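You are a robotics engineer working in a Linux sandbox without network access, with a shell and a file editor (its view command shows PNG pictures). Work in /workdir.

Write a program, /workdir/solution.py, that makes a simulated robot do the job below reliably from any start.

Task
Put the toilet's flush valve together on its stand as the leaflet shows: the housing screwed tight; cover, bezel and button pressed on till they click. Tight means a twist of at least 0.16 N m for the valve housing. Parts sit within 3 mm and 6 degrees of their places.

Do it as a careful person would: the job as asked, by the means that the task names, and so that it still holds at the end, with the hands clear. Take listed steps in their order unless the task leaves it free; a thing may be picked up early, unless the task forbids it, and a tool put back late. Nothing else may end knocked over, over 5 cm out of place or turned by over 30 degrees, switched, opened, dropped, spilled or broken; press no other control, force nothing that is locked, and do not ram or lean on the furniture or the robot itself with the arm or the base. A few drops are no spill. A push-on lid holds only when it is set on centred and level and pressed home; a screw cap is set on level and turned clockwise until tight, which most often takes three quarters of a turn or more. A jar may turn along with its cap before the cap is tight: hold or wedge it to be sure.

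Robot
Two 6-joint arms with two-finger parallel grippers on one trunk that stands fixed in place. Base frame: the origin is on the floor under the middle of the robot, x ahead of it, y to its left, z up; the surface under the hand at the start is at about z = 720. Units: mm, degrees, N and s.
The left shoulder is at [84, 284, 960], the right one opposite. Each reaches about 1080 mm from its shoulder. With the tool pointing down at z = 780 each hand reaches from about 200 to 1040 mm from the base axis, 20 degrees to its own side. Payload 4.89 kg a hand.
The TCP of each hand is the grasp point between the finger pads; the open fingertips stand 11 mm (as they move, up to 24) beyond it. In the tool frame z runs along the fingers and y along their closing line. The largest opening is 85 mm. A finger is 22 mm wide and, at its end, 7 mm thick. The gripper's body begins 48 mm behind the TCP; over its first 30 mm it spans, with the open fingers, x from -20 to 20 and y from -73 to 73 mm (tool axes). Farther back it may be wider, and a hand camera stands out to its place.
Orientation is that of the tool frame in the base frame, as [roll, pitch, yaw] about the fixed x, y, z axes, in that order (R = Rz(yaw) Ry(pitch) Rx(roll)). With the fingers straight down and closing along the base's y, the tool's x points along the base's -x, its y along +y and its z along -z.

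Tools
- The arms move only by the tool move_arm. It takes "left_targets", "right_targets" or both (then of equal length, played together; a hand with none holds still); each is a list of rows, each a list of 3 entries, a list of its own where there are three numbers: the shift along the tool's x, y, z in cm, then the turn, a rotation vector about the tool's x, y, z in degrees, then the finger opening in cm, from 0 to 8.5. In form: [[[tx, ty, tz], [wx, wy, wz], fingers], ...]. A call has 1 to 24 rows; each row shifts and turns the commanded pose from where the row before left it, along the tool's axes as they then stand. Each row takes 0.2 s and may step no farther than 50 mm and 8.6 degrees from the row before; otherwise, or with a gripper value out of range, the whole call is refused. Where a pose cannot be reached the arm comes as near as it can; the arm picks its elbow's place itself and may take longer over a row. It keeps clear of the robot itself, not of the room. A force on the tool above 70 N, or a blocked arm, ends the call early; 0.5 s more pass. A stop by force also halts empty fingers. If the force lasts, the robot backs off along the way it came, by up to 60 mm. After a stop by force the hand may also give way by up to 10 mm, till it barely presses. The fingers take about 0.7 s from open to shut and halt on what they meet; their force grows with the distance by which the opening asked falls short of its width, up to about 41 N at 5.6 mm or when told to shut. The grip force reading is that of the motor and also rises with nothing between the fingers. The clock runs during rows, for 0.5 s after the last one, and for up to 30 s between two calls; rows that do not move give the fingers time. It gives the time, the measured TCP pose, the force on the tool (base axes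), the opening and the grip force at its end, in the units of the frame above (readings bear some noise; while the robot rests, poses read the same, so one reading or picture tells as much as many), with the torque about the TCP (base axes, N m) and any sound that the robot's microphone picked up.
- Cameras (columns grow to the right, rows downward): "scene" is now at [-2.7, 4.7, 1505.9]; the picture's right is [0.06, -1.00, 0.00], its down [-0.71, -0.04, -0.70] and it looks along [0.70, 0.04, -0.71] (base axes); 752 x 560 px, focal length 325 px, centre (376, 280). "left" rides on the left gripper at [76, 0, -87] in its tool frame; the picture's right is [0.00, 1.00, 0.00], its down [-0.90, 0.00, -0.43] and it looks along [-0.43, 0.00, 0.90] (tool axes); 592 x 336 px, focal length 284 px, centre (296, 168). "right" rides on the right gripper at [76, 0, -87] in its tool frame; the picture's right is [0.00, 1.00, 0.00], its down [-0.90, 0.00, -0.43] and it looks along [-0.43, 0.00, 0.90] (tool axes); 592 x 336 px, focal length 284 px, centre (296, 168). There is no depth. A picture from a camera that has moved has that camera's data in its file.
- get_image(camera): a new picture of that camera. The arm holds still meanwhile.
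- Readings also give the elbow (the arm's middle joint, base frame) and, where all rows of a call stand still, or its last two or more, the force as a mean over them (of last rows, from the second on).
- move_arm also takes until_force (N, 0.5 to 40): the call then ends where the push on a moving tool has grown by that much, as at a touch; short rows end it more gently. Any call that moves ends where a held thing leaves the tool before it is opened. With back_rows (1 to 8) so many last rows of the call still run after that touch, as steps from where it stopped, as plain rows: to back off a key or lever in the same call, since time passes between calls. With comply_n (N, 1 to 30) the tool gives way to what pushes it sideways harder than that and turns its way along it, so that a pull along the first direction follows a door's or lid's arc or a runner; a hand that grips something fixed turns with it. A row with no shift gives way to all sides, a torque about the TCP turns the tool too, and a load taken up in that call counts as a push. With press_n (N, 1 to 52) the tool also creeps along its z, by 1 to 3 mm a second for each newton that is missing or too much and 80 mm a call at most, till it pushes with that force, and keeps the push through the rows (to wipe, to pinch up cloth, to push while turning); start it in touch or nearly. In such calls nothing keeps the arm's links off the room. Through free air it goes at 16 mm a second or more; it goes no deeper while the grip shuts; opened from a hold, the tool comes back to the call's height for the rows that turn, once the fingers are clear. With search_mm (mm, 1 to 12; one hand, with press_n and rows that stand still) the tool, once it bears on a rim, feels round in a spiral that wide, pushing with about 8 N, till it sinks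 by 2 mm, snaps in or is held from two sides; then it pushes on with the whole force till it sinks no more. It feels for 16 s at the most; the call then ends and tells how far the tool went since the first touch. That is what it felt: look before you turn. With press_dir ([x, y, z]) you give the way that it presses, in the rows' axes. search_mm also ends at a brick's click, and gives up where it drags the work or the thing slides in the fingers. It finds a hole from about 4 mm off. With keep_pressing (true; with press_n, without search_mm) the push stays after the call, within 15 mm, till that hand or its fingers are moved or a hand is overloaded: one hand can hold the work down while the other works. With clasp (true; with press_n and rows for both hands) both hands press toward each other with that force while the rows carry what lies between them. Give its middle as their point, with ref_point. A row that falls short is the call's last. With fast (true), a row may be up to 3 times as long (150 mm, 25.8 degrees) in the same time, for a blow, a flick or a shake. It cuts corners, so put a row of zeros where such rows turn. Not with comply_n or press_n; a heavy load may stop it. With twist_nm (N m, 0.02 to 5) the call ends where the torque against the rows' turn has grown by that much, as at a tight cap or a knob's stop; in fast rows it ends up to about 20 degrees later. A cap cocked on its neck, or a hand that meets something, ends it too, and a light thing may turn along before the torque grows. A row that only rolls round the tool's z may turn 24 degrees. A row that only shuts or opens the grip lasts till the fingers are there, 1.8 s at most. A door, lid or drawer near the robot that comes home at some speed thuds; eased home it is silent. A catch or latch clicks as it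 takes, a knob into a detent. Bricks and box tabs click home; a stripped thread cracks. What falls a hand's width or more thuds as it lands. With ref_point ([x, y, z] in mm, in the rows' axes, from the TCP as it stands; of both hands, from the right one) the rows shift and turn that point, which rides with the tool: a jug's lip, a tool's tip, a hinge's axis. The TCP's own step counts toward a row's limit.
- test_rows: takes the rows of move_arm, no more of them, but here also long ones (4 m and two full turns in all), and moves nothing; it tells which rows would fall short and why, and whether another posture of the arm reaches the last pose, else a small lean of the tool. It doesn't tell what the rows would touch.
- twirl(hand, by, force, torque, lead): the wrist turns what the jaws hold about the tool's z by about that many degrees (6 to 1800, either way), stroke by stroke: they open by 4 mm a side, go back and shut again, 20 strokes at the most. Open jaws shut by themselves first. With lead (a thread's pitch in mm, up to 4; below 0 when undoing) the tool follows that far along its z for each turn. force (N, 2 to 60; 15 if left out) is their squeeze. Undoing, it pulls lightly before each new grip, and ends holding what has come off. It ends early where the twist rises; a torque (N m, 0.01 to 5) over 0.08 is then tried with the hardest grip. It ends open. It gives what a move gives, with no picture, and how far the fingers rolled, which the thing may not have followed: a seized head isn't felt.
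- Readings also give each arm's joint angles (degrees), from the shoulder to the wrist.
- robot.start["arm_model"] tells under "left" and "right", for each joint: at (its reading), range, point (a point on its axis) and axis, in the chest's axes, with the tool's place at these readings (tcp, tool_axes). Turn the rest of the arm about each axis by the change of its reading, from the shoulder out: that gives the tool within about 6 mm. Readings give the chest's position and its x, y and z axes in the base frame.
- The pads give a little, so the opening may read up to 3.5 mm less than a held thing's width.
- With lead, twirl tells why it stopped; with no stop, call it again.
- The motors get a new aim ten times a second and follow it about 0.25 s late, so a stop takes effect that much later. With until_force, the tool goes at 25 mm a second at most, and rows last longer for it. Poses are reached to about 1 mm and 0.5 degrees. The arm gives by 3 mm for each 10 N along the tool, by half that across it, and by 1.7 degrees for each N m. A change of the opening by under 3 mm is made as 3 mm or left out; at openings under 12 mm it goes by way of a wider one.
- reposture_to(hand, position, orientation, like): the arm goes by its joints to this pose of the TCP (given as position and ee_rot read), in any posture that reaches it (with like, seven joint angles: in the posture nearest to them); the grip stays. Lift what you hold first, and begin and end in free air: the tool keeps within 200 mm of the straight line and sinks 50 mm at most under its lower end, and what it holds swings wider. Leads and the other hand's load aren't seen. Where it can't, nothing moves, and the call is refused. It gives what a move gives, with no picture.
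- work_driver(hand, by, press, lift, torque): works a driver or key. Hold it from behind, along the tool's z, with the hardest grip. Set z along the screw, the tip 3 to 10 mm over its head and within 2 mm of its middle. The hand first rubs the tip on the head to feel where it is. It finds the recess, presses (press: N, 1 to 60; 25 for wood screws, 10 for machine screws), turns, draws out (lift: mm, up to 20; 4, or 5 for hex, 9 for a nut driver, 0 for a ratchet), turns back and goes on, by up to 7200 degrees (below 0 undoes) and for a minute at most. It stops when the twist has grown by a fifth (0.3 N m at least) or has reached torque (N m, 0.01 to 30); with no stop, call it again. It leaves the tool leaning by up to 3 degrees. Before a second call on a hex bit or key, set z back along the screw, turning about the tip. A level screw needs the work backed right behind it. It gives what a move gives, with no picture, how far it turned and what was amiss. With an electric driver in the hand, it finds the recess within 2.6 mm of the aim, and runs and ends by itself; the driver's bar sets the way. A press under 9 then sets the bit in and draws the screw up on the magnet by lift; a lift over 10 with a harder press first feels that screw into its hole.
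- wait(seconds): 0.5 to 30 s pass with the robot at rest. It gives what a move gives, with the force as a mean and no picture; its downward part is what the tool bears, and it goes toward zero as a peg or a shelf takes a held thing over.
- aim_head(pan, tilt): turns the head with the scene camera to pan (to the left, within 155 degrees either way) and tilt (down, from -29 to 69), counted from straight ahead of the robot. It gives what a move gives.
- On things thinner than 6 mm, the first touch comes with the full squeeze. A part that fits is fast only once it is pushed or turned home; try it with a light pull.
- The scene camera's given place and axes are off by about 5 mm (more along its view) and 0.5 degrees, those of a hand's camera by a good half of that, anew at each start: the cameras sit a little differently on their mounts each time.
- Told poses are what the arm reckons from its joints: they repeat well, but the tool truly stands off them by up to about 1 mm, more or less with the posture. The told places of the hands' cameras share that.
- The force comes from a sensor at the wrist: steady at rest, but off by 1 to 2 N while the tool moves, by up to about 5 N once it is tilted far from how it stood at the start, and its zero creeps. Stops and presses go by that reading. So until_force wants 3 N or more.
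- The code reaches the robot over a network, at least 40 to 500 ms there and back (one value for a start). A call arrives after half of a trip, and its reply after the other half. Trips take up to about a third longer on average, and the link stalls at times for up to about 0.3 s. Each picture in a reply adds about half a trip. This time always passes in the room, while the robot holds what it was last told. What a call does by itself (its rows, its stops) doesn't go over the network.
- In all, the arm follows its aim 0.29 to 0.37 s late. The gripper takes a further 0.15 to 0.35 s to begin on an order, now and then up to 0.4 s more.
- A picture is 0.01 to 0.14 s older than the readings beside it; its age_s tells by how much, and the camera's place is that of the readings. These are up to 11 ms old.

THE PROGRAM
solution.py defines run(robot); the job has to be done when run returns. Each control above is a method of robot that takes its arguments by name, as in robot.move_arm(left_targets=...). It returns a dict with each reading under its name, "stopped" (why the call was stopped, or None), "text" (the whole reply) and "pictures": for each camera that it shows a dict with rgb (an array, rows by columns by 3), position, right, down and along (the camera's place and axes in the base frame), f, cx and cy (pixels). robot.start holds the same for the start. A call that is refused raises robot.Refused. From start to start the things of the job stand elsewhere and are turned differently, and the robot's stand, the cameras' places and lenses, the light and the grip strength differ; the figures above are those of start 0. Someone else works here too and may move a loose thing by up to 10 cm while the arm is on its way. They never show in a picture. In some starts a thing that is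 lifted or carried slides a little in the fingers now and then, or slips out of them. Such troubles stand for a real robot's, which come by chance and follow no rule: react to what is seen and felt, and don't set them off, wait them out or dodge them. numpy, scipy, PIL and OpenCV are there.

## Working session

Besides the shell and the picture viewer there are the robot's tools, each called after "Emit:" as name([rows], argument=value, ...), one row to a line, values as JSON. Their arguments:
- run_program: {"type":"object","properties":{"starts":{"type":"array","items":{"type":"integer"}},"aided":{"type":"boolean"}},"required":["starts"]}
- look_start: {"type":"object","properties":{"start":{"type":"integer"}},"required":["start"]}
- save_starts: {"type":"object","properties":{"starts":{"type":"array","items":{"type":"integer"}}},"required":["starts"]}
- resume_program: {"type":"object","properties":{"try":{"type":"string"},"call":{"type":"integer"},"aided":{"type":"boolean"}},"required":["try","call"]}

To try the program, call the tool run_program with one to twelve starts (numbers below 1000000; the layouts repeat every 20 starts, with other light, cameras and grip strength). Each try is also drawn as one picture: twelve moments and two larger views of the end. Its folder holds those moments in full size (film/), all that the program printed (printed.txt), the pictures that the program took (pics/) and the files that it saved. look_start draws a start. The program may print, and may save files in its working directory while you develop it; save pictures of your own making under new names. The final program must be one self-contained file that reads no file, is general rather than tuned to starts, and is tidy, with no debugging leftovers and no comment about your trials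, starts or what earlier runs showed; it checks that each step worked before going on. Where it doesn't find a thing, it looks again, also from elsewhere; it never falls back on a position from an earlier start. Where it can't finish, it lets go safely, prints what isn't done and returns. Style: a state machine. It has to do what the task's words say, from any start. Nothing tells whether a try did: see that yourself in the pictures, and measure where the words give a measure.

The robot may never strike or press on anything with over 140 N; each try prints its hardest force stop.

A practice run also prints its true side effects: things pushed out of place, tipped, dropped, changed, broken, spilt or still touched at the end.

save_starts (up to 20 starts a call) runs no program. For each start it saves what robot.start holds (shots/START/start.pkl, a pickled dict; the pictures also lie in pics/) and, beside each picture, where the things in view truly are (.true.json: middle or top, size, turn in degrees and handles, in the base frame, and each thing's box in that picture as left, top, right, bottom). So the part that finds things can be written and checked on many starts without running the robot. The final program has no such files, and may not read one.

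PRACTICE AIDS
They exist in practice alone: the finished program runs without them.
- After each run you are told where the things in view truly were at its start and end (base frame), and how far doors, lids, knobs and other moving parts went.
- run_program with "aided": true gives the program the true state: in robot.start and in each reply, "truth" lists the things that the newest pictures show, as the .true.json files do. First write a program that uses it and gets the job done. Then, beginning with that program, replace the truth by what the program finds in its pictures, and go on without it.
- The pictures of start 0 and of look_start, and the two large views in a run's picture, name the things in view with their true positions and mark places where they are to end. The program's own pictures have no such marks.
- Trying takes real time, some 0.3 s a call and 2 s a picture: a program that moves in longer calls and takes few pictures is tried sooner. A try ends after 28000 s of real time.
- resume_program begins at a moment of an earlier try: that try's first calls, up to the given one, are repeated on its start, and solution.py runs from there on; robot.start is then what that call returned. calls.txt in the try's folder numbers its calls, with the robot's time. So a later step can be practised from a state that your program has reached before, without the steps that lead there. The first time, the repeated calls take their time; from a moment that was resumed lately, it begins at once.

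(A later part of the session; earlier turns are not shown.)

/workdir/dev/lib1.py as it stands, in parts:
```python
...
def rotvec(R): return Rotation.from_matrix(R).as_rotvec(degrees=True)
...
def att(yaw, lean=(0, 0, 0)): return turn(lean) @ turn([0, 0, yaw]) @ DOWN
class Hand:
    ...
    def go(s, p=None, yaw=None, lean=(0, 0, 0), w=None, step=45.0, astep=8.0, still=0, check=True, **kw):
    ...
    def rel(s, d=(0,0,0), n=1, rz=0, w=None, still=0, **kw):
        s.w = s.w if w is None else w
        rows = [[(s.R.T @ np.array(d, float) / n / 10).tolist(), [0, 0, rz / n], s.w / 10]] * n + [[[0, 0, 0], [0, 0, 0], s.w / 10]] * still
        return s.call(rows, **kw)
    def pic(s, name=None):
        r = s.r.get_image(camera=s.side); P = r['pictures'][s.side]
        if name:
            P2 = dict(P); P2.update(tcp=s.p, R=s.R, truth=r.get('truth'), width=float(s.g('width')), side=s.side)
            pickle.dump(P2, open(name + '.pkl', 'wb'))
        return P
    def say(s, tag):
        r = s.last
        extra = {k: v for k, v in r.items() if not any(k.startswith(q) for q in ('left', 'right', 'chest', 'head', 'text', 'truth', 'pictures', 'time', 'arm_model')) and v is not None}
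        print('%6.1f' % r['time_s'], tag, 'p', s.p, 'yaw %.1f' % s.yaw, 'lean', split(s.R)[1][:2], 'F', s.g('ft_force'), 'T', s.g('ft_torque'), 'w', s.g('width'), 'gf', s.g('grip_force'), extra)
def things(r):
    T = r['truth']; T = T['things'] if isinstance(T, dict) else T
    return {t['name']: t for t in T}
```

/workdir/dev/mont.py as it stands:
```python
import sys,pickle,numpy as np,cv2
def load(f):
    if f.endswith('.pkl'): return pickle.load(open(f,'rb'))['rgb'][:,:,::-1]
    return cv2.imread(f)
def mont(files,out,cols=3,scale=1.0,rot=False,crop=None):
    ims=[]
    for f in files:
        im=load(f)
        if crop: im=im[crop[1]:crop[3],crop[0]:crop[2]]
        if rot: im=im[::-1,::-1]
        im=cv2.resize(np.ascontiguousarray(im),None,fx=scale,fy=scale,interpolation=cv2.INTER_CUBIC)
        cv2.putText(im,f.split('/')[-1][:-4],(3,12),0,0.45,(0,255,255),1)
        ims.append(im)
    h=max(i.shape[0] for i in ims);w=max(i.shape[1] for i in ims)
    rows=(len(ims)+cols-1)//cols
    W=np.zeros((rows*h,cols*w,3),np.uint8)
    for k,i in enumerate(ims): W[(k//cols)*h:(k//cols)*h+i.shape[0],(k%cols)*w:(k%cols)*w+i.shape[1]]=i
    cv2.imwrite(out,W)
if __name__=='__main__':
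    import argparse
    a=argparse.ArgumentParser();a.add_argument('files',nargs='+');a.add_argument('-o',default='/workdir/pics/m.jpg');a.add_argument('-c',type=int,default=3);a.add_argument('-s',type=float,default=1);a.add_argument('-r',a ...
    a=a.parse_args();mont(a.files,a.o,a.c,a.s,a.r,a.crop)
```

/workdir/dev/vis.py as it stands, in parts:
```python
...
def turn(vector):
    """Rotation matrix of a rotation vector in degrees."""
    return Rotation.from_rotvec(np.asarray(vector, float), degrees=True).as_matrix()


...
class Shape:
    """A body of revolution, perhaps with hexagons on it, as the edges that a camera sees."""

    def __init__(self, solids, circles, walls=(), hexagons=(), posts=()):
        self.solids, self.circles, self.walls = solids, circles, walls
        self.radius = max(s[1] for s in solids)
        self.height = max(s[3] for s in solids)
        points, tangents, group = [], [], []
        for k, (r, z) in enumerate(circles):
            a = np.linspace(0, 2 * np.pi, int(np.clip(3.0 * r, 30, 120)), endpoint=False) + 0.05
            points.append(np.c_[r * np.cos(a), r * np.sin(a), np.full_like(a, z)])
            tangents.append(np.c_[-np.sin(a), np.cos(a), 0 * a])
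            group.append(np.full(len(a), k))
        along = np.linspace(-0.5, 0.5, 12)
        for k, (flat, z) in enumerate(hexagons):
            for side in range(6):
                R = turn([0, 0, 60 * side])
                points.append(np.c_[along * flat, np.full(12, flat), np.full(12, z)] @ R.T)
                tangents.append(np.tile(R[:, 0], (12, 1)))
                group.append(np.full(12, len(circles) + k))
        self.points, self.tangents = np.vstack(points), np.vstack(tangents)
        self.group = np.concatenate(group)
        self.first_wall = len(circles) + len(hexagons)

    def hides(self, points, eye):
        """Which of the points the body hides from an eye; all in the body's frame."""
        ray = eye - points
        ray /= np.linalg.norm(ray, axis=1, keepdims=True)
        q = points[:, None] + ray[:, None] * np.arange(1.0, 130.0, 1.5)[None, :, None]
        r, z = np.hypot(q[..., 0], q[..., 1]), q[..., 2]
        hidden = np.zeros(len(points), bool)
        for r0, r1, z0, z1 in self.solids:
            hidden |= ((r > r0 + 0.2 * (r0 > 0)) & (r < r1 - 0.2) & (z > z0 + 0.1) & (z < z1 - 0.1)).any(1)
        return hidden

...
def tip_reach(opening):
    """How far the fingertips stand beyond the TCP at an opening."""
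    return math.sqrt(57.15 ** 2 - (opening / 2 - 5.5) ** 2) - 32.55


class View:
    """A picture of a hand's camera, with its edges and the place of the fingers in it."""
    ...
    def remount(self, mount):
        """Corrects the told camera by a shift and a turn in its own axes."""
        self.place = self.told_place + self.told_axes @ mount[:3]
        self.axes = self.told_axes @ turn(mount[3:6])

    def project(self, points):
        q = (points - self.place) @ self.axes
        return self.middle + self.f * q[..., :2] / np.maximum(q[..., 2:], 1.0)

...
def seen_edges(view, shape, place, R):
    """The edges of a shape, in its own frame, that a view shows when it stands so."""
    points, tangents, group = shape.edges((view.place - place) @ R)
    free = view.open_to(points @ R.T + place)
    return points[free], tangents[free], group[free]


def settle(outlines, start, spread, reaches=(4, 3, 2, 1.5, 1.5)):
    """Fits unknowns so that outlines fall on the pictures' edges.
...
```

View /workdir/pics/m.jpg

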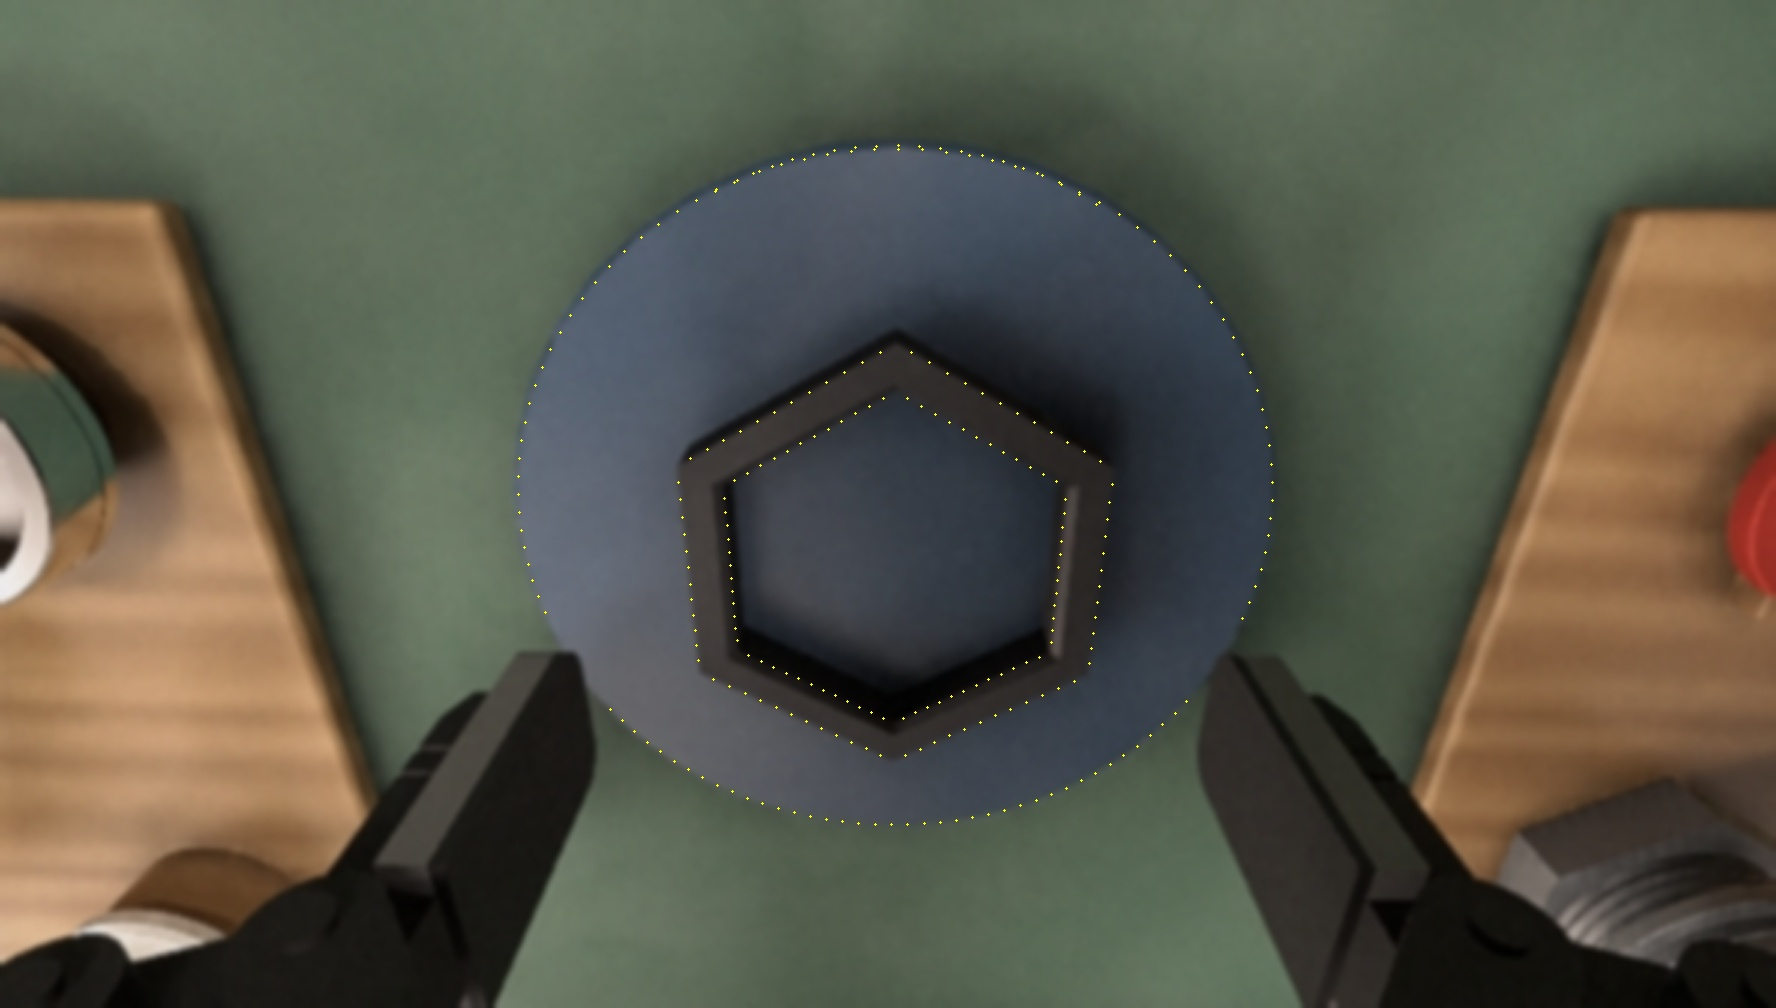

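```bash
cd /workdir; python3 - <<'EOF'
s=open('dev/vis.py').read()
s=s.replace("def __init__(self, solids, circles, walls=(), hexagons=(), posts=()):\n        self.solids, self.circles, self.walls = solids, circles, walls",
"def __init__(self, solids, circles, walls=(), prisms=(), hexagons=()):\n        self.solids, self.prisms, self.walls = solids, prisms, walls\n        self.circles, self.hexagons = circles, hexagons")
s=s.replace("""        self.height = max(s[3] for s in solids)""","""        self.height = max(s[3] for s in [*solids, *prisms])""")
s=s.replace("""        r, z = np.hypot(q[..., 0], q[..., 1]), q[..., 2]
        hidden = np.zeros(len(points), bool)
        for r0, r1, z0, z1 in self.solids:
            hidden |= ((r > r0 + 0.2 * (r0 > 0)) & (r < r1 - 0.2) & (z > z0 + 0.1) & (z < z1 - 0.1)).any(1)
""","""        x, y, z = np.abs(q[..., 0]), np.abs(q[..., 1]), q[..., 2]
        hidden = np.zeros(len(points), bool)
        for r, pieces in ((np.hypot(x, y), self.solids), (np.maximum(y, 0.866 * x + 0.5 * y), self.prisms)):
            for r0, r1, z0, z1 in pieces:
                hidden |= ((r >= r0 + 0.2 * (r0 > 0)) & (r < r1 - 0.2) & (z > z0 + 0.1) & (z < z1 - 0.1)).any(1)
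""")
open('dev/vis.py','w').write(s)
EOF
cat > dev/t_cal.py <<'EOF'
import sys,pickle,glob; sys.path.insert(0,'/workdir/dev')
from vis import *
np.set_printoptions(precision=2,suppress=True,linewidth=200)
def V(f,m=np.zeros(6)):
    P=pickle.load(open(f,'rb')); return View(P,P['tcp'],P['R'],P['width'],m)
STAND=Shape([(0,70,0,13)],[(69.5,13.5),(70,0)],prisms=[(28.5,36,13,22.5),(30,36,22.5,24)],hexagons=[(36,24),(30,24),(28.5,22.5),(36,14),(28.5,14)])
def draw(view,sets,scale=2):
    im=cv2.resize(view.colour[:,:,::-1].clip(0,255).astype(np.uint8),None,fx=scale,fy=scale,interpolation=cv2.INTER_CUBIC)
    for pts in sets:
        for u,v in (view.project(pts)+.5)*scale: cv2.circle(im,(int(u),int(v)),1,(0,255,255),-1)
    return im
if __name__=='__main__':
 for fs in (.001,3):
  for side in ('right','left'):
    views=[V(f) for f in sorted(glob.glob(f'/workdir/runs/007_start0/c_{side}_*.pkl'))]
    p0=np.array([685,120,720.])
    E=[seen_edges(v,STAND,p0,np.eye(3)) for v in views]
    r0=np.array([c[0] for c in STAND.circles+STAND.hexagons])
    def outl(x):
        R=turn([0,0,x[2]]);out=[]
        for v,(p,t,g) in zip(views,E):
            v.remount(x[3:9]); v.f=283.9+x[9]
            q=p.copy(); q[:,:2]*=(1+x[10:17][g]/r0[g])[:,None]; q[:,2]+=x[17:24][g]
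            out.append((v,q@R.T+p0+[x[0],x[1],0],t@R.T))
        return out
    x0=np.zeros(24); x0[3:6]=[-2.3,.4,-8] if side=='right' else [-1.4,-.5,3.4]
    x,sh=settle(outl,x0,[5,5,5,3,3,6,.5,.5,.5,fs]+[1]*7+[1,1,.001,1,1,1,1],(3,2,2,1.5,1.5,1.5,1.5))
    m,w=settle.last
    print(side,'stand',x[:3],'mount',x[3:10],'dr',x[10:17],'dz',x[17:],round(sh,3),np.median(np.abs(m[w>0])).round(3))
    Y=[]
    for i,(v,p,t) in enumerate(outl(x)):
        y,s2=settle(lambda y:[(v,p+y,t)],np.zeros(3),[5,5,5],(2,1.5,1.5)); Y.append(y)
    print(np.array(Y).T)
EOF
python3 dev/t_cal.py
```

```text
right stand [ 0.13 -0.61 -0.04] mount [-1.99  0.64 -8.09  0.35 -0.03  0.16 -0.  ] dr [ 0.47 -0.47 -0.07 -0.64  0.29  0.13  0.27] dz [-0.84  0.8   0.   -2.44  0.1   1.08  0.34] 0.888 0.259
[[ 0.92  0.05 -0.05  0.   -0.26  0.03  0.01 -0.12  0.18  0.87]
 [-0.26  0.03  0.    0.16  0.2  -0.22  0.19 -0.02  0.04  0.21]
 [-2.39 -0.12 -0.04  0.24  0.57  0.09  0.2   0.12 -0.17 -2.63]]
left stand [-0.3   0.16  0.07] mount [-1.33 -0.61  3.44  0.2  -0.04 -0.32 -0.  ] dr [-0.64 -0.82  0.03  0.53  0.4   0.05  0.38] dz [ 0.57 -0.54 -0.   -0.1   0.07  0.18  0.22] 0.913 0.207
[[ 0.03 -0.11 -0.11 -0.07  0.07  0.17  0.07 -0.03  0.03  0.28]
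 [-0.04 -0.03 -0.03 -0.03  0.03 -0.09 -0.    0.06 -0.04 -0.2 ]
 [-0.36  0.14  0.06 -0.18 -0.13  0.04 -0.01  0.04 -0.13 -0.97]]
right stand [ 0.13 -0.61 -0.05] mount [-2.01  0.51 -6.42  0.32 -0.03  0.18 -3.21] dr [ 0.42 -0.39 -0.03 -0.54  0.33  0.11  0.28] dz [-0.55  0.9   0.   -2.54  0.08  0.91  0.41] 0.892 0.256
[[ 0.46  0.03 -0.05 -0.01 -0.43  0.02  0.02 -0.09  0.21  0.17]
 [-0.29  0.02 -0.04  0.18  0.36 -0.23  0.15  0.01  0.03  0.19]
 [-1.36 -0.06  0.04  0.3   1.04  0.14  0.02 -0.03 -0.16 -1.2 ]]
left stand [-0.3   0.16  0.07] mount [-1.34 -0.68  3.69  0.18 -0.03 -0.32 -0.55] dr [-0.62 -1.06  0.05  0.54  0.41  0.05  0.38] dz [ 0.6  -0.85 -0.   -0.1   0.06  0.13  0.25] 0.916 0.205
[[-0.04 -0.09 -0.1  -0.06  0.06  0.19  0.08 -0.02  0.01  0.13]
 [-0.03 -0.03 -0.03 -0.04  0.05 -0.09 -0.03  0.08 -0.04 -0.2 ]
 [-0.15  0.12  0.07 -0.2  -0.05  0.04 -0.07 -0.01 -0.1  -0.56]]
```

```bash
cd /workdir; cat > dev/shapes.py <<'EOF'
STAND = Shape([(0, 70, 0, 13.5)], [(69.7, 13.5), (70, 0)], prisms=[(28.9, 36, 13, 22.5), (30.4, 36, 22.5, 24)],
              hexagons=[(36, 24), (30.4, 24), (28.9, 22.5), (36, 14), (28.9, 14)])
SHAPES = dict(
 seat=Shape([(0, 23, 14, 26), (0, 29, 26, 30), (11.5, 24, 30, 42), (11.5, 15, 42, 46)], [(11.7, 46), (14.4, 46), (23.3, 42), (29, 30)], prisms=[(0, 28, 0, 14)], hexagons=[(28, 0), (28, 14)]),
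 seal=Shape([(15.5, 23, 0, 5)], [(22.8, 4.8), (15.7, 4.8), (22.8, 0.2), (15.7, 0.2)]),
 piston=Shape([(0, 11, 0, 102), (0, 22, 16, 19), (0, 7.8, 102, 111)], [(22, 19), (22, 16), (7.6, 110), (11, 101), (11, 19)], [(11, 19, 101)]),
 housing=Shape([(25.5, 29, 0, 52), (11.5, 26, 38, 42), (23, 27, 40, 58)], [(27, 57.5), (23.2, 58), (29, 0), (29, 52), (11.5, 42)], [(29, 0, 52)]),
 float=Shape([(11.5, 22, 0, 30)], [(21.8, 29.8), (13.2, 30), (11.5, 28.5), (22, 0)], [(22, 0, 30)]),
 cover=Shape([(11.5, 30, 27, 30), (27, 30, 0, 30)], [(29.7, 29.8), (11.5, 30), (30, 0)], [(30, 0, 30)]),
 ring=Shape([(11.5, 18.7, 0, 12)], [(18.5, 12), (12.5, 12), (11.3, 11), (18.7, 0), (11.5, 0)], [(18.7, 0, 12)]),
 bezel=Shape([(0, 14, 0, 12), (0, 26, 12, 15), (21, 26, 15, 26)], [(25.8, 26), (22, 26), (21, 25), (26, 12)], [(26, 12, 26)]),
 button=Shape([(0, 20, 0, 19)], [(19.7, 19), (9.9, 19), (8.7, 19), (20, 0)], [(20, 0, 19)]))
EOF
cat > dev/e4.py <<'EOF'
NAMES = dict(seat='valve seat', seal='rubber seal', piston='valve piston', housing='valve housing', float='valve float', cover='valve cover', ring='spacer ring', bezel='button bezel', button='flush button')
# name: (side, width, tip height over the part's foot, expected foot height when placed, entry height)
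PLAN = dict(seat=('left', 58, 17, 734, 746), seal=('left', 46, -4, 776, 782), piston=('right', 22, 70, 765, 782), housing=('right', 58, 43, 764, 878),
            float=('left', 44, 15, 806, 878), cover=('right', 60, 8, 816, 878), ring=('left', 38, 2, 846, 878), bezel=('right', 52, 8, 866, 878), button=('right', 40, 11, 882, 894))
def view(H, name):
    P = H.pic(name)
    return View(P, H.p, H.R, float(H.g('width')), H.mount)
def fit(v, sh, p0, R0=np.eye(3), spread=(5, 5, .01, .01, .01, .01), reaches=(6, 4, 3, 2, 1.5, 1.5)):
    p, t, g = seen_edges(v, sh, p0, R0)
    def o(x):
        R = turn(x[3:]) @ R0
        return [(v, p @ R.T + p0 + x[:3], t @ R.T)]
    x, s = settle(o, np.zeros(6), spread, reaches)
    return p0 + x[:3], turn(x[3:]) @ R0, s
def calibrate(H, S):
    views = []
    for k, (dx, dy, z, yaw) in enumerate(((0,0,880,0), (0,0,790,60), (0,0,790,-60), (0, 0, 790, 0))):
        H.go([S[0]+dx, S[1]+dy, z], yaw, still=1); views.append(view(H, 'c_%s_%d' % (H.side, k)))
    p0 = np.array([S[0], S[1], 720.]); E = [seen_edges(v, STAND, p0, np.eye(3)) for v in views]
    def o(x):
        R = turn([0, 0, x[2]])
        for v in views: v.remount(x[3:])
        return [(v, p @ R.T + p0 + [x[0], x[1], 0], t @ R.T) for v, (p, t, g) in zip(views, E)]
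    x, sh = settle(o, np.zeros(9), [5,5,5,3,3,6,.5,.5,.5], (12, 10, 8, 6, 4, 3, 2, 1.5, 1.5))
    H.mount = x[3:]; H.stand = p0 + [x[0], x[1], 0]; H.syaw = x[2]
    print('cal', H.side, H.stand, x[2], H.mount.round(3).tolist(), sh)
def park(H, S):
    H.go([H.p[0], H.p[1], 930], H.yaw); H.go([600, S[1] + (330 if H.side == 'left' else -330), 930], 0)
def exact(H, p, yaw=0, lean=(0,0,0)):
    H.go(p, yaw, lean, still=1)
    for i in range(3):
        e = p - H.p
        if np.linalg.norm(e[:2]) < 0.35: break
        H.rel(e * [0.8, 0.8, 0], still=1)
def fetch(robot, H, n, T):
    side, wd, tip, zf, ze = PLAN[n]; sh = SHAPES[n]
    t = T[NAMES[n]]; p0 = np.array([t['centre'][0], t['centre'][1], t['foot_top_z'][0]])
    top = p0[2] + sh.height
    H.go([H.p[0], H.p[1], 920], 0); H.go([p0[0], p0[1], 920], 0, w=85); H.go([p0[0], p0[1], top + 40], 0, still=1)
    v = view(H, 'look_' + n); p, R, s = fit(v, sh, p0); print(n, 'seen', p, p - p0, s)
    zt = p[2] + tip + tip_reach(wd)
    H.go([p[0], p[1], zt], 0, w=min(85, wd + 20), step=20, still=1); H.say('down')
    H.go(w=wd - (3 if n == 'seal' else 8), yaw=0, still=4); H.say('grip')
    v = view(H, 'grip_' + n); p, R, s = fit(v, sh, p, spread=(3, 3, .3, .01, .01, 3)); print(n, 'gripped', H.R.T @ (p - H.p), s)
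    hold = H.R.T @ (p - H.p), H.R.T @ R
    return hold
def held(H, n, hold, tag):
    v = view(H, tag + '_' + n)
    p, R, s = fit(v, SHAPES[n], H.p + H.R @ hold[0], H.R @ hold[1], spread=(3, 1, 3, 1, 5, 5))
    print(n, tag, H.R.T @ (p - H.p), rotvec(R), s, [t for t in v_truth(H, n)])
    return H.R.T @ (p - H.p), H.R.T @ R
def v_truth(H, n):
    t = things(H.last).get(NAMES[n]); return [t['centre'], t.get('yaw'), t.get('tilt'), t['foot_top_z']] if t else []
def bring(H, n, hold):
    side, wd, tip, zf, ze = PLAN[n]
    z = max(ze + 8 + hold[0][2], 900 if n == 'piston' else 850)
    H.go([H.p[0], H.p[1], z], 0, step=25); H.go([H.stand[0], H.stand[1], z], 0, still=1); H.say('over')
    h2 = held(H, n, hold, 'held')
    off = att(0) @ hold[0]
    exact(H, np.array([H.stand[0], H.stand[1], ze + 4]) - off); H.say('aligned')
    dz = ze + 4 - zf + 4
    H.rel([0, 0, -dz], n=min(24, math.ceil(dz / 3)), until_force=6); H.say('touch'); print('   foot', H.p + H.R @ hold[0], v_truth(H, n))
    return hold
def leave(H, n):
    H.rel(w=min(85, PLAN[n][1] + 20), still=3); H.say('open'); print('   ', v_truth(H, n))
    H.go([H.p[0], H.p[1], max(H.p[2] + 50, {'seat': 0, 'seal': 0}.get(n, 915))], 0, w=85, still=1); view(H, 'done_' + n)
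def run(robot):
    T = things(robot.start); S = T['valve stand']['centre']
    Hs = dict(right=Hand(robot, 'right'), left=Hand(robot, 'left'))
    for H in Hs.values(): H.mount = np.zeros(6); park(H, S)
    for H in Hs.values():
        calibrate(H, S)
        if H.side == 'right': park(H, S)
    cur = Hs['left']
    for n in ('seat', 'seal', 'piston', 'housing'):
        H = Hs[PLAN[n][0]]
        if H is not cur: park(cur, S); cur = H
        hold = fetch(robot, H, n, things(H.last) if False else T)
        bring(H, n, hold)
        if n != 'housing': leave(H, n)
    view(H, 'set_housing')
    for i in range(4):
        H.rel(rz=36, n=3, press_n=8); H.say('turn'); print('    ', v_truth(H, 'housing'), things(H.last)['valve stand']['yaw'])
    print(H.last['text'])
EOF
cat dev/lib1.py dev/vis.py dev/shapes.py dev/e4.py > solution.py
```

```text
(no output)
```

Emit:
run_program(starts=[0], aided=true)

```text
start 0: the program ran to its end; ended at 135 s after 98 calls; force stops 0; side effects: valve housing is still touched; picture: runs/008_start0/film.png
truly, at the start (base frame, mm): valve stand middle [685.0, 120.0, 732.0], turned -90.0 degrees; valve seat middle [775.0, 290.0, 752.0], turned -90.0 degrees; rubber seal middle [670.0, 290.0, 739.0], turned -90.0 degrees; valve piston middle [787.0, -40.0, 787.0], turned -90.0 degrees; valve float middle [775.0, 390.0, 744.0], turned -90.0 degrees; spacer ring middle [670.0, 390.0, 735.0], turned -90.0 degrees; valve housing middle [789.0, -164.0, 758.0], turned -90.0 degrees; valve cover middle [661.0, -164.0, 744.0], turned -90.0 degrees; button bezel middle [661.0, -36.0, 742.0], turned -90.0 degrees; flush button middle [725.0, -96.0, 738.0], turned -90.0 degrees; seal board middle [725.0, 340.0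, 728.0], turned -90.0 degrees; housing board middle [725.0, -100.0, 734.0], turned -90.0 degrees
truly, at the end (base frame, mm): valve stand middle [685.0, 120.0, 732.0], turned -90.0 degrees; valve seat middle [685.0, 120.0, 757.0], turned -92.0 degrees; rubber seal middle [671.0, 290.0, 739.0], turned -91.0 degrees; valve piston middle [685.0, 120.0, 819.0], turned -91.0 degrees; valve float middle [775.0, 390.0, 744.0], turned -90.0 degrees; spacer ring middle [670.0, 390.0, 735.0], turned -90.0 degrees; valve housing middle [685.0, 120.0, 798.0], turned 126.0 degrees; valve cover middle [661.0, -164.0, 744.0], turned -90.0 degrees; button bezel middle [661.0, -36.0, 742.0], turned -90.0 degrees; flush button middle [725.0, -96.0, 738.0], turned -90.0 degrees; housing board middle [725.0, -100.0, 734.0], turned -90.0 degrees; seal board middle [725.0, 340.0, 728.0], turned -90.0 degrees; flush valve leaflet middle [998.0, 147.0, 853.0], turned -91.0 degrees
0.  0.8] T [-0.01  0.06  0.01] w 57.9 gf 39.6 {}
housing gripped [-0.64 -0.8  62.48] 0.6351351351351351
 120.1 over p [685.  119.6 947.6] yaw 0.0 lean [-0.1  0.1] F [ 0.3 -0.8  0.5] T [0.1  0.03 0.  ] w 57.9 gf 40.5 {}
housing held [-0.73 -1.09 62.99] [-0.29  0.65 -1.06] 0.7138047138047138 [[685.0, 120.0, 914.0], -90.0, 0, [885.0, 943.0]]
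 124.7 aligned p [684.9 119.8 945. ] yaw -0.0 lean [-0.1 -0.4] F [ 0.  -0.4 -0.1] T [0.06 0.01 0.  ] w 57.9 gf 40.3 {}
 130.1 touch p [685.3 119.8 832.6] yaw -0.0 lean [-0.1 -0.5] F [-0.1 -0.4  1.5] T [0.04 0.01 0.02] w 57.9 gf 40.4 {'stopped': "stopped in row 24 (right hand): the force on the tool changed by as much as was asked; the commanded pose now lies on the row's line, as far along as the tool got", 'stopped in row 24 (right hand)': "the force on the tool changed by as much as was asked; the commanded pose now lies on the row's line, as far along as the tool got"}
   foot [686.49 118.89 770.13] [[685.0, 120.0, 799.0], -90.0, 0, [770.0, 828.0]]
 131.5 turn p [685.2 120.  832.1] yaw -35.9 lean [-0.32 -0.27] F [0.  0.  6.4] T [-0.03  0.08  0.04] w 57.9 gf 40.9 {}
     [[685.0, 120.0, 799.0], -126.0, 0, [770.0, 828.0]] -90.0
 132.8 turn p [685.3 119.6 831.8] yaw -71.9 lean [0. 0.] F [ 0.7 -0.8  6.7] T [-0.12  0.2   0.05] w 57.9 gf 40.3 {}
     [[685.0, 120.0, 798.0], -162.0, 0, [769.0, 827.0]] -90.0
 134.1 turn p [685.3 119.7 831.4] yaw -108.1 lean [0. 0.] F [ 0.  -1.2  8.3] T [0.02 0.15 0.05] w 57.9 gf 40.2 {}
     [[685.0, 120.0, 798.0], 162.0, 0, [769.0, 827.0]] -90.0
 135.4 turn p [685.3 120.1 831. ] yaw -143.7 lean [0.08 0.06] F [-0.5 -1.2  8. ] T [-0.05  0.08  0.05] w 57.9 gf 40.3 {}
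     [[685.0, 120.0, 798.0], 126.0, 0, [769.0, 827.0]] -90.0
time_s: 135.4
left_position: [601.0, 450.4, 929.7]
left_ee_rot: [-179.9, -0.1, 179.9]
left_ft_force: [-0.1, -0.3, -0.1]
left_ft_torque: [0.02, -0.01, 0.0]
left_width: 85.1
left_grip_force: 0.0
left_joint angles: [-17.6, 12.3, 0.0, 109.0, 121.1, 89.9, -17.7]
left_elbow: [149.0, 441.1, 1374.9]
right_position: [685.3, 120.1, 831.0]
right_ee_rot: [-179.9, 0.0, 36.3]
right_ft_force: [-0.5, -1.2, 8.0]
right_ft_torque: [-0.05, 0.08, 0.05]
right_width: 57.9
right_grip_force: 40.3
right_joint angles: [31.5, 54.6, 0.0, 55.2, 109.9, 89.9, 175.2]
right_elbow: [352.1, -233.0, 1205.9]
right joints allow a turn about the tool's z of: [0.0, -350.0]
chest position: [-0.1, -0.2, 960.0]
chest axes: [[1.0, 0.0, 0.0002], [0.0, 1.0, 0.0001], [-0.0002, -0.0001, 1.0]]
head pan, tilt: [3.2, 45.5]
```

```bash
cd /workdir/runs/008_start0; cut -c1-250 printed.txt | head -52
```

```text
cal right [685.15 119.39 720.  ] 0.09662412210790453 [-2.337, 0.843, -8.701, 0.405, 0.077, 0.094] 0.8614097968936678
cal left [684.66 120.26 720.  ] -0.21899987983295213 [-0.974, -0.461, 3.582, 0.248, -0.105, -0.023] 0.8638805970149254
seat seen [774.96 289.97 729.  ] [-0.04 -0.03  0.  ] 0.8091603053435115
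  41.7 down p [774.8 289.2 765.7] yaw 0.4 lean [-0.   0.1] F [-0.4 -0.3  0.2] T [ 0.05 -0.07  0.01] w 78.4 gf 0.0 {}
  44.0 grip p [774.9 289.2 765.9] yaw -0.1 lean [0.1 0.1] F [0.  0.1 2.7] T [-0.03 -0.07  0.02] w 57.6 gf 40.1 {}
seat gripped [ 0.14  0.21 36.49] 0.6291666666666667
  47.6 over p [684.8 121.1 850.3] yaw -0.1 lean [-0.1 -0.3] F [-0.1  0.5 -1. ] T [-0.07 -0.01  0.01] w 57.6 gf 40.6 {}
seat held [ 0.24 -0.23 36.33] [ 0.29 -0.75  0.09] 0.6877637130801688 [[685.0, 121.0, 837.0], -90.0, 0, [813.0, 860.0]]
  52.3 aligned p [684.9 120.5 785.9] yaw -0.1 lean [0. 0.] F [ 0.  -0.3 -0.5] T [ 0.02 -0.01  0.  ] w 57.6 gf 40.1 {}
  54.5 touch p [684.3 120.2 770.5] yaw -0.1 lean [0. 0.] F [-0.4 -0.1  1.2] T [ 0.   -0.02  0.02] w 57.6 gf 40.1 {'stopped': "stopped in row 7 (left hand): the force on the tool changed by as much as was asked; the commanded pose now lies on the row'
   foot [684.16 120.41 734.01] [[684.0, 120.0, 757.0], -90.0, 0, [734.0, 780.0]]
  56.5 open p [684.2 120.2 770.5] yaw -0.1 lean [0. 0.] F [0.3 0.1 0.5] T [-0.02  0.04  0.02] w 78.7 gf 0.1 {}
    [[684.0, 120.0, 757.0], -90.0, 0, [734.0, 780.0]]
seal seen [669.91 290.3  737.  ] [-0.09  0.3  -0.  ] 0.9112426035502958
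  65.6 down p [670.  289.9 755.2] yaw -0.1 lean [0. 0.] F [-0.4 -0.1  0.6] T [ 0.01 -0.04  0.01] w 66.4 gf 0.1 {}
  67.3 grip p [670.  289.9 755.5] yaw 0.4 lean [0. 0.] F [-0.2  0.4  1.7] T [-0.05 -0.02  0.01] w 43.5 gf 0.5 {}
seal gripped [ 0.3  -0.38 18.74] 0.6462585034013606
  70.6 over p [684.5 120.3 849.5] yaw -0.1 lean [ 0.1 -0. ] F [-0.2  0.5  0. ] T [-0.07 -0.02  0.01] w 43.2 gf 0.1 {}
seal held [-0.85 -0.21 17.93] [ 0.07  2.23 -0.48] 0.02040816326530612 [[671.0, 290.0, 739.0], -91.0, 0, [737.0, 742.0]]
  75.2 aligned p [684.4 120.6 804.5] yaw -0.1 lean [0. 0.] F [0.2 0.2 0.3] T [-0.03  0.03  0.  ] w 43.2 gf 0.2 {}
  76.7 touch p [684.8 120.4 798.2] yaw -0.1 lean [0. 0.] F [-0.4  0.   0.9] T [ 0.03 -0.03  0.02] w 43.2 gf 0.1 {'stopped': "stopped in row 5 (left hand): the force on the tool changed by as much as was asked; the commanded pose now lies on the row's
   foot [684.5  120.02 779.46] [[671.0, 290.0, 739.0], -91.0, 0, [737.0, 742.0]]
  78.8 open p [684.5 121.2 798.4] yaw -0.1 lean [0. 0.] F [ 0.  -0.1  0.2] T [ 0.01 -0.02  0.01] w 66.4 gf 0.0 {}
    [[671.0, 290.0, 739.0], -91.0, 0, [737.0, 742.0]]
piston seen [786.7  -40.66 732.  ] [-0.3  -0.66 -0.  ] 0.8514851485148515
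  89.8 down p [787.  -40.9 826.4] yaw -0.0 lean [ 0.2 -0. ] F [-0.3  0.1  0.1] T [ 0.   -0.05  0.  ] w 41.9 gf 0.1 {}
  92.2 grip p [787.  -40.8 826.4] yaw -0.0 lean [ 0.2 -0. ] F [0.2 0.2 0.4] T [-0.02  0.02  0.  ] w 22.1 gf 39.9 {}
piston gripped [ 0.07 -0.67 94.53] 0.7784810126582279
  95.8 over p [685.7 120.4 900.8] yaw -0.0 lean [0.2 0.3] F [ 0.3 -0.3 -0.1] T [ 0.04  0.04 -0.01] w 22.1 gf 39.6 {}
piston held [-0.1  -0.85 93.64] [ 0.26 -0.37  0.18] 0.8653846153846154 [[685.0, 120.0, 862.0], -90.0, 0, [806.0, 918.0]]
 100.4 aligned p [685.2 120.8 880.2] yaw 0.0 lean [ 0.2 -0.2] F [ 0.2 -0.6  0. ] T [0.06 0.03 0.01] w 22.1 gf 40.0 {}
 102.9 touch p [685.4 120.6 858.4] yaw 0.0 lean [ 0.1 -0.1] F [-0.3 -0.4  5.6] T [-0.09  0.16  0.01] w 22.1 gf 40.0 {}
   foot [685.49 120.09 763.87] [[685.0, 121.0, 820.0], -90.0, 0, [764.0, 875.0]]
 105.2 open p [685.4 120.5 858.5] yaw 0.0 lean [ 0.2 -0.2] F [0.3 0.4 0.7] T [-0.04  0.05  0.  ] w 42.4 gf 0.0 {}
    [[685.0, 121.0, 819.0], -90.0, 0, [764.0, 875.0]]
housing seen [ 789.09 -164.41  729.  ] [ 0.09 -0.41 -0.  ] 0.6910828025477707
 113.2 down p [ 789.1 -164.5  791. ] yaw -0.0 lean [-0.1 -0.2] F [0.3 0.3 0.5] T [-0.04  0.05  0.01] w 78.7 gf 0.1 {}
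 115.6 grip p [ 789.3 -164.5  791.5] yaw -0.0 lean [0.4 0.2] F [0.3 0.  0.8] T [-0.01  0.06  0.01] w 57.9 gf 39.6 {}
housing gripped [-0.64 -0.8  62.48] 0.6351351351351351
 120.1 over p [685.  119.6 947.6] yaw 0.0 lean [-0.1  0.1] F [ 0.3 -0.8  0.5] T [0.1  0.03 0.  ] w 57.9 gf 40.5 {}
housing held [-0.73 -1.09 62.99] [-0.29  0.65 -1.06] 0.7138047138047138 [[685.0, 120.0, 914.0], -90.0, 0, [885.0, 943.0]]
 124.7 aligned p [684.9 119.8 945. ] yaw -0.0 lean [-0.1 -0.4] F [ 0.  -0.4 -0.1] T [0.06 0.01 0.  ] w 57.9 gf 40.3 {}
 130.1 touch p [685.3 119.8 832.6] yaw -0.0 lean [-0.1 -0.5] F [-0.1 -0.4  1.5] T [0.04 0.01 0.02] w 57.9 gf 40.4 {'stopped': "stopped in row 24 (right hand): the force on the tool changed by as much as was asked; the commanded pose now lies on the r
   foot [686.49 118.89 770.13] [[685.0, 120.0, 799.0], -90.0, 0, [770.0, 828.0]]
 131.5 turn p [685.2 120.  832.1] yaw -35.9 lean [-0.32 -0.27] F [0.  0.  6.4] T [-0.03  0.08  0.04] w 57.9 gf 40.9 {}
     [[685.0, 120.0, 799.0], -126.0, 0, [770.0, 828.0]] -90.0
 132.8 turn p [685.3 119.6 831.8] yaw -71.9 lean [0. 0.] F [ 0.7 -0.8  6.7] T [-0.12  0.2   0.05] w 57.9 gf 40.3 {}
     [[685.0, 120.0, 798.0], -162.0, 0, [769.0, 827.0]] -90.0
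 134.1 turn p [685.3 119.7 831.4] yaw -108.1 lean [0. 0.] F [ 0.  -1.2  8.3] T [0.02 0.15 0.05] w 57.9 gf 40.2 {}
     [[685.0, 120.0, 798.0], 162.0, 0, [769.0, 827.0]] -90.0
 135.4 turn p [685.3 120.1 831. ] yaw -143.7 lean [0.08 0.06] F [-0.5 -1.2  8. ] T [-0.05  0.08  0.05] w 57.9 gf 40.3 {}
     [[685.0, 120.0, 798.0], 126.0, 0, [769.0, 827.0]] -90.0
```

```bash
cd /workdir/runs/008_start0; python3 /workdir/dev/mont.py look_seal.pkl grip_seal.pkl held_seal.pkl done_seat.pkl done_piston.pkl set_housing.pkl -c 3 -s 1.7 -o /workdir/pics/m.jpg --crop 116 40 476 336; grep -n "" calls.txt | sed -n 36,50p
```

```text
36:36 52.3 s move_arm
37:37 54.5 s move_arm
38:38 56.5 s move_arm
39:39 57.7 s move_arm
40:40 57.8 s get_image
41:41 59.2 s move_arm
42:42 61.6 s move_arm
43:43 64.2 s move_arm
44:44 64.2 s get_image
45:45 65.6 s move_arm
46:46 67.3 s move_arm
47:47 67.4 s get_image
48:48 69.0 s move_arm
49:49 70.6 s move_arm
50:50 70.7 s get_image
```

View /workdir/pics/m.jpg

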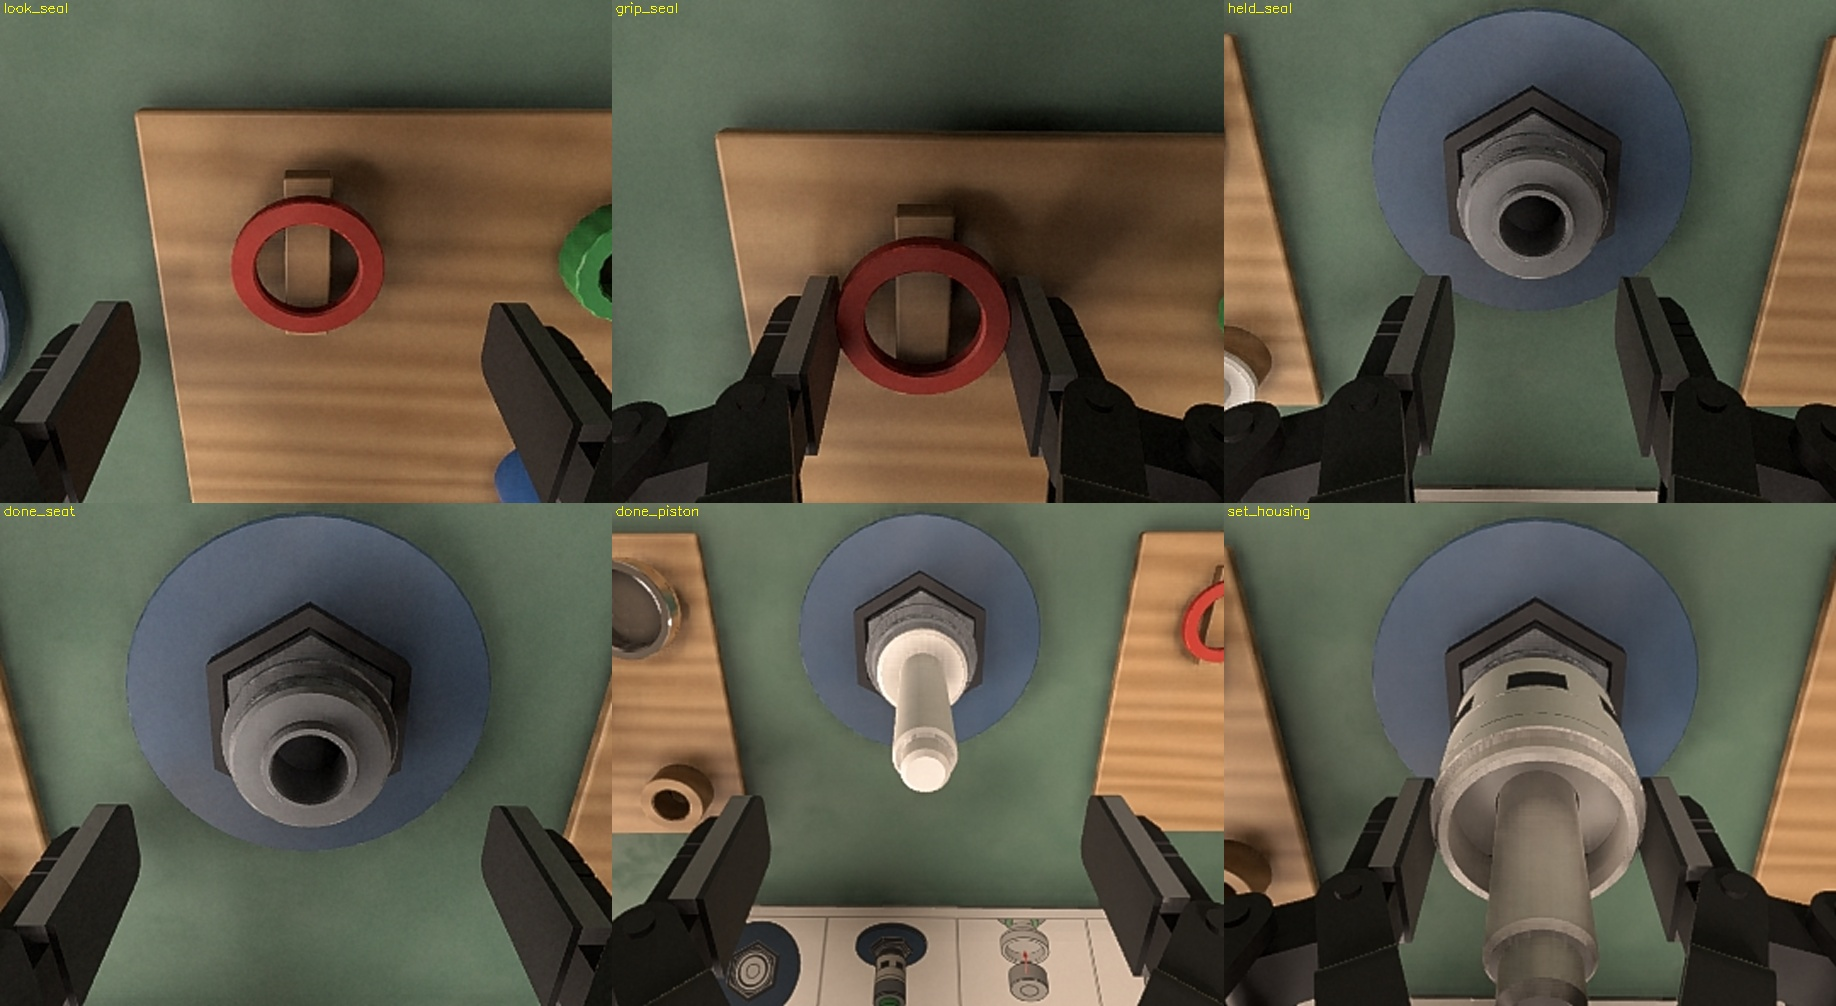

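```bash
cd /workdir; python3 - <<'EOF'
s=open('dev/e4.py').read()
s=s[:s.index('def run(robot)')]
open('dev/e4lib.py','w').write(s)
EOF
cat > dev/e5.py <<'EOF'
def run(robot):
    H = Hand(robot, 'left'); H.mount = np.array([-0.974, -0.461, 3.582, 0.248, -0.105, -0.023]); H.stand = np.array([684.66, 120.26, 720.])
    p = np.array([670, 290.2, 737.])
    for k, (w, tip) in enumerate(((44.5, -6), (43, -6), (41, -6), (38, -6), (43, -4), (44.5, -4), (41, -3), (30, -6))):
        H.go([p[0], p[1], 782], 0, w=66, still=1)
        v = view(H, 'look%d' % k); p, R, s = fit(v, SHAPES['seal'], p); print('seen', p, s, v_truth(H, 'seal'))
        z = 737 + tip + tip_reach(w)
        exact(H, np.array([p[0], p[1], z]))
        H.rel(w=w, still=3); H.say('grip %s %s' % (w, tip))
        H.rel([0, 0, 20], n=2, still=1); H.say('up'); print('   ', v_truth(H, 'seal'))
        view(H, 'up%d' % k)
        H.rel([0, 0, -20], n=2, still=1); H.rel(w=66, still=2); print('   ', v_truth(H, 'seal'))
EOF
cat dev/lib1.py dev/vis.py dev/shapes.py dev/e4lib.py dev/e5.py > solution.py
```

```text
(no output)
```

Emit:
resume_program(try="runs/008_start0", call=43, aided=true)

```text
start 0: the program crashed; ended at 101 s after 31 calls; force stops 0; side effects: none; picture: runs/009_start0/film.png
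truly, at the start (base frame, mm): valve stand middle [685.0, 120.0, 732.0], turned -90.0 degrees; valve seat middle [775.0, 290.0, 752.0], turned -90.0 degrees; rubber seal middle [670.0, 290.0, 739.0], turned -90.0 degrees; valve piston middle [787.0, -40.0, 787.0], turned -90.0 degrees; valve float middle [775.0, 390.0, 744.0], turned -90.0 degrees; spacer ring middle [670.0, 390.0, 735.0], turned -90.0 degrees; valve housing middle [789.0, -164.0, 758.0], turned -90.0 degrees; valve cover middle [661.0, -164.0, 744.0], turned -90.0 degrees; button bezel middle [661.0, -36.0, 742.0], turned -90.0 degrees; flush button middle [725.0, -96.0, 738.0], turned -90.0 degrees; seal board middle [725.0, 340.0, 728.0], turned -90.0 degrees; housing board middle [725.0, -100.0, 734.0], turned -90.0 degrees
truly, at the end (base frame, mm): valve stand middle [685.0, 120.0, 732.0], turned -90.0 degrees; valve seat middle [684.0, 120.0, 757.0], turned -90.0 degrees; rubber seal middle [670.0, 291.0, 739.0], turned -90.0 degrees; valve piston middle [787.0, -40.0, 787.0], turned -90.0 degrees; spacer ring middle [670.0, 390.0, 735.0], turned -90.0 degrees; valve housing middle [789.0, -164.0, 758.0], turned -90.0 degrees; valve cover middle [661.0, -164.0, 744.0], turned -90.0 degrees; button bezel middle [661.0, -36.0, 742.0], turned -90.0 degrees; flush button middle [725.0, -96.0, 738.0], turned -90.0 degrees; seal board middle [725.0, 340.0, 728.0], turned -90.0 degrees; housing board middle [725.0, -100.0, 734.0], turned -90.0 degrees; flush valve leaflet middle [998.0, 147.0, 853.0], turned -91.0 degrees; small towel middle [987.0, 585.0, 742.0], its own corners [[957.0, 583.0, 723.0], [871.0, 521.0, 751.0], [918.0, 546.0, 779.0], [1075.0, 713.0, 728.0]], 26% lying open
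9.8 289.9 753.2] yaw 0.4 lean [0. 0.] F [-0.5  0.4  0.1] T [-0.06 -0.07  0.02] w 44.8 gf 0.6 {}
  74.0 up p [669.9 289.9 773.1] yaw 0.4 lean [0. 0.] F [ 0.2  0.  -0.7] T [-0.01  0.02 -0.02] w 44.5 gf 0.4 {}
    [[670.0, 290.0, 760.0], -90.0, 0, [757.0, 762.0]]
    [[670.0, 290.0, 739.0], -90.0, 0, [737.0, 742.0]]
seen [669.67 290.1  737.  ] 0.9053254437869822 [[670.0, 290.0, 739.0], -90.0, 0, [737.0, 742.0]]
  81.8 grip 43 -6 p [669.8 290.  752.6] yaw -0.1 lean [0. 0.] F [-0.3  0.2  0.6] T [-0.04 -0.03  0.02] w 44.0 gf 0.6 {}
  83.1 up p [669.8 290.2 773. ] yaw -0.1 lean [0. 0.] F [-0.5 -0.3 -0.8] T [ 0.02 -0.07 -0.01] w 43.5 gf 0.2 {}
    [[670.0, 290.0, 760.0], -90.0, 0, [757.0, 762.0]]
    [[670.0, 290.0, 739.0], -90.0, 0, [737.0, 742.0]]
seen [669.28 290.47 737.  ] 0.9171597633136095 [[670.0, 290.0, 739.0], -90.0, 0, [737.0, 742.0]]
  94.2 grip 41 -6 p [669.3 291.1 753.5] yaw 0.4 lean [0. 0.] F [ 0.3 -0.2  0.3] T [0.01 0.04 0.01] w 40.8 gf 1.0 {}
  95.5 up p [669.  290.9 773.7] yaw 0.4 lean [0. 0.] F [-0.4 -0.1 -0.4] T [ 0.01 -0.05  0.  ] w 41.3 gf 0.9 {}
    [[670.0, 291.0, 752.0], -90.0, 0, [750.0, 755.0]]
    [[670.0, 291.0, 739.0], -90.0, 0, [737.0, 742.0]]
time_s: 100.8
left_position: [669.6, 290.0, 770.8]
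left_ee_rot: [180.0, 0.0, 179.9]
left_ft_force: [0.0, 0.0, -0.6]
left_ft_torque: [-0.01, 0.0, -0.01]
left_width: 66.9
left_grip_force: 0.2
left_joint angles: [-0.4, 35.6, 0.0, 102.6, 138.2, 90.0, -0.5]
left_elbow: [308.1, 415.0, 1306.1]
right_position: [600.4, -209.6, 928.6]
right_ee_rot: [179.7, 0.1, -179.9]
right_ft_force: [0.3, -0.2, 0.3]
right_ft_torque: [0.04, 0.04, 0.0]
right_width: 85.1
right_grip_force: 0.0
right_joint angles: [7.8, 16.9, 0.0, 103.1, 120.2, 89.7, 7.7]
right_elbow: [181.9, -396.1, 1366.9]
left joints allow a turn about the tool's z of: [170.0, -170.0]
chest position: [-0.1, -0.1, 960.2]
chest axes: [[1.0, 0.0, 0.0], [0.0, 1.0, 0.0], [0.0, 0.0, 1.0]]
head pan, tilt: [3.2, 45.5]
Traceback (most recent call last):
  File "solution.py", line 330, in run
    H.go([p[0], p[1], 782], 0, w=66, still=1)
    ~~~~^^^^^^^^^^^^^^^^^^^^^^^^^^^^^^^^^^^^^
  File "solution.py", line 40, in go
    print(r['text']); raise RuntimeError('fell short')
                      ^^^^^^^^^^^^^^^^^^^^^^^^^^^^^^^^
RuntimeError: fell short
```

```bash
cd /workdir/runs/009_start0; tail -8 calls.txt; ls; python3 /workdir/dev/mont.py up0.pkl up1.pkl up2.pkl -c 3 -s 3 -o /workdir/pics/m.jpg --crop 196 100 396 300
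```

```text
67 91.0 s move_arm
68 92.1 s move_arm
69 94.2 s move_arm
70 95.5 s move_arm
71 95.6 s get_image
72 96.9 s move_arm
73 99.7 s move_arm
74 100.8 s move_arm
calls.txt
film
film.png
look0.pkl
look1.pkl
look2.pkl
pics
printed.txt
solution.py
up0.pkl
up1.pkl
up2.pkl
```

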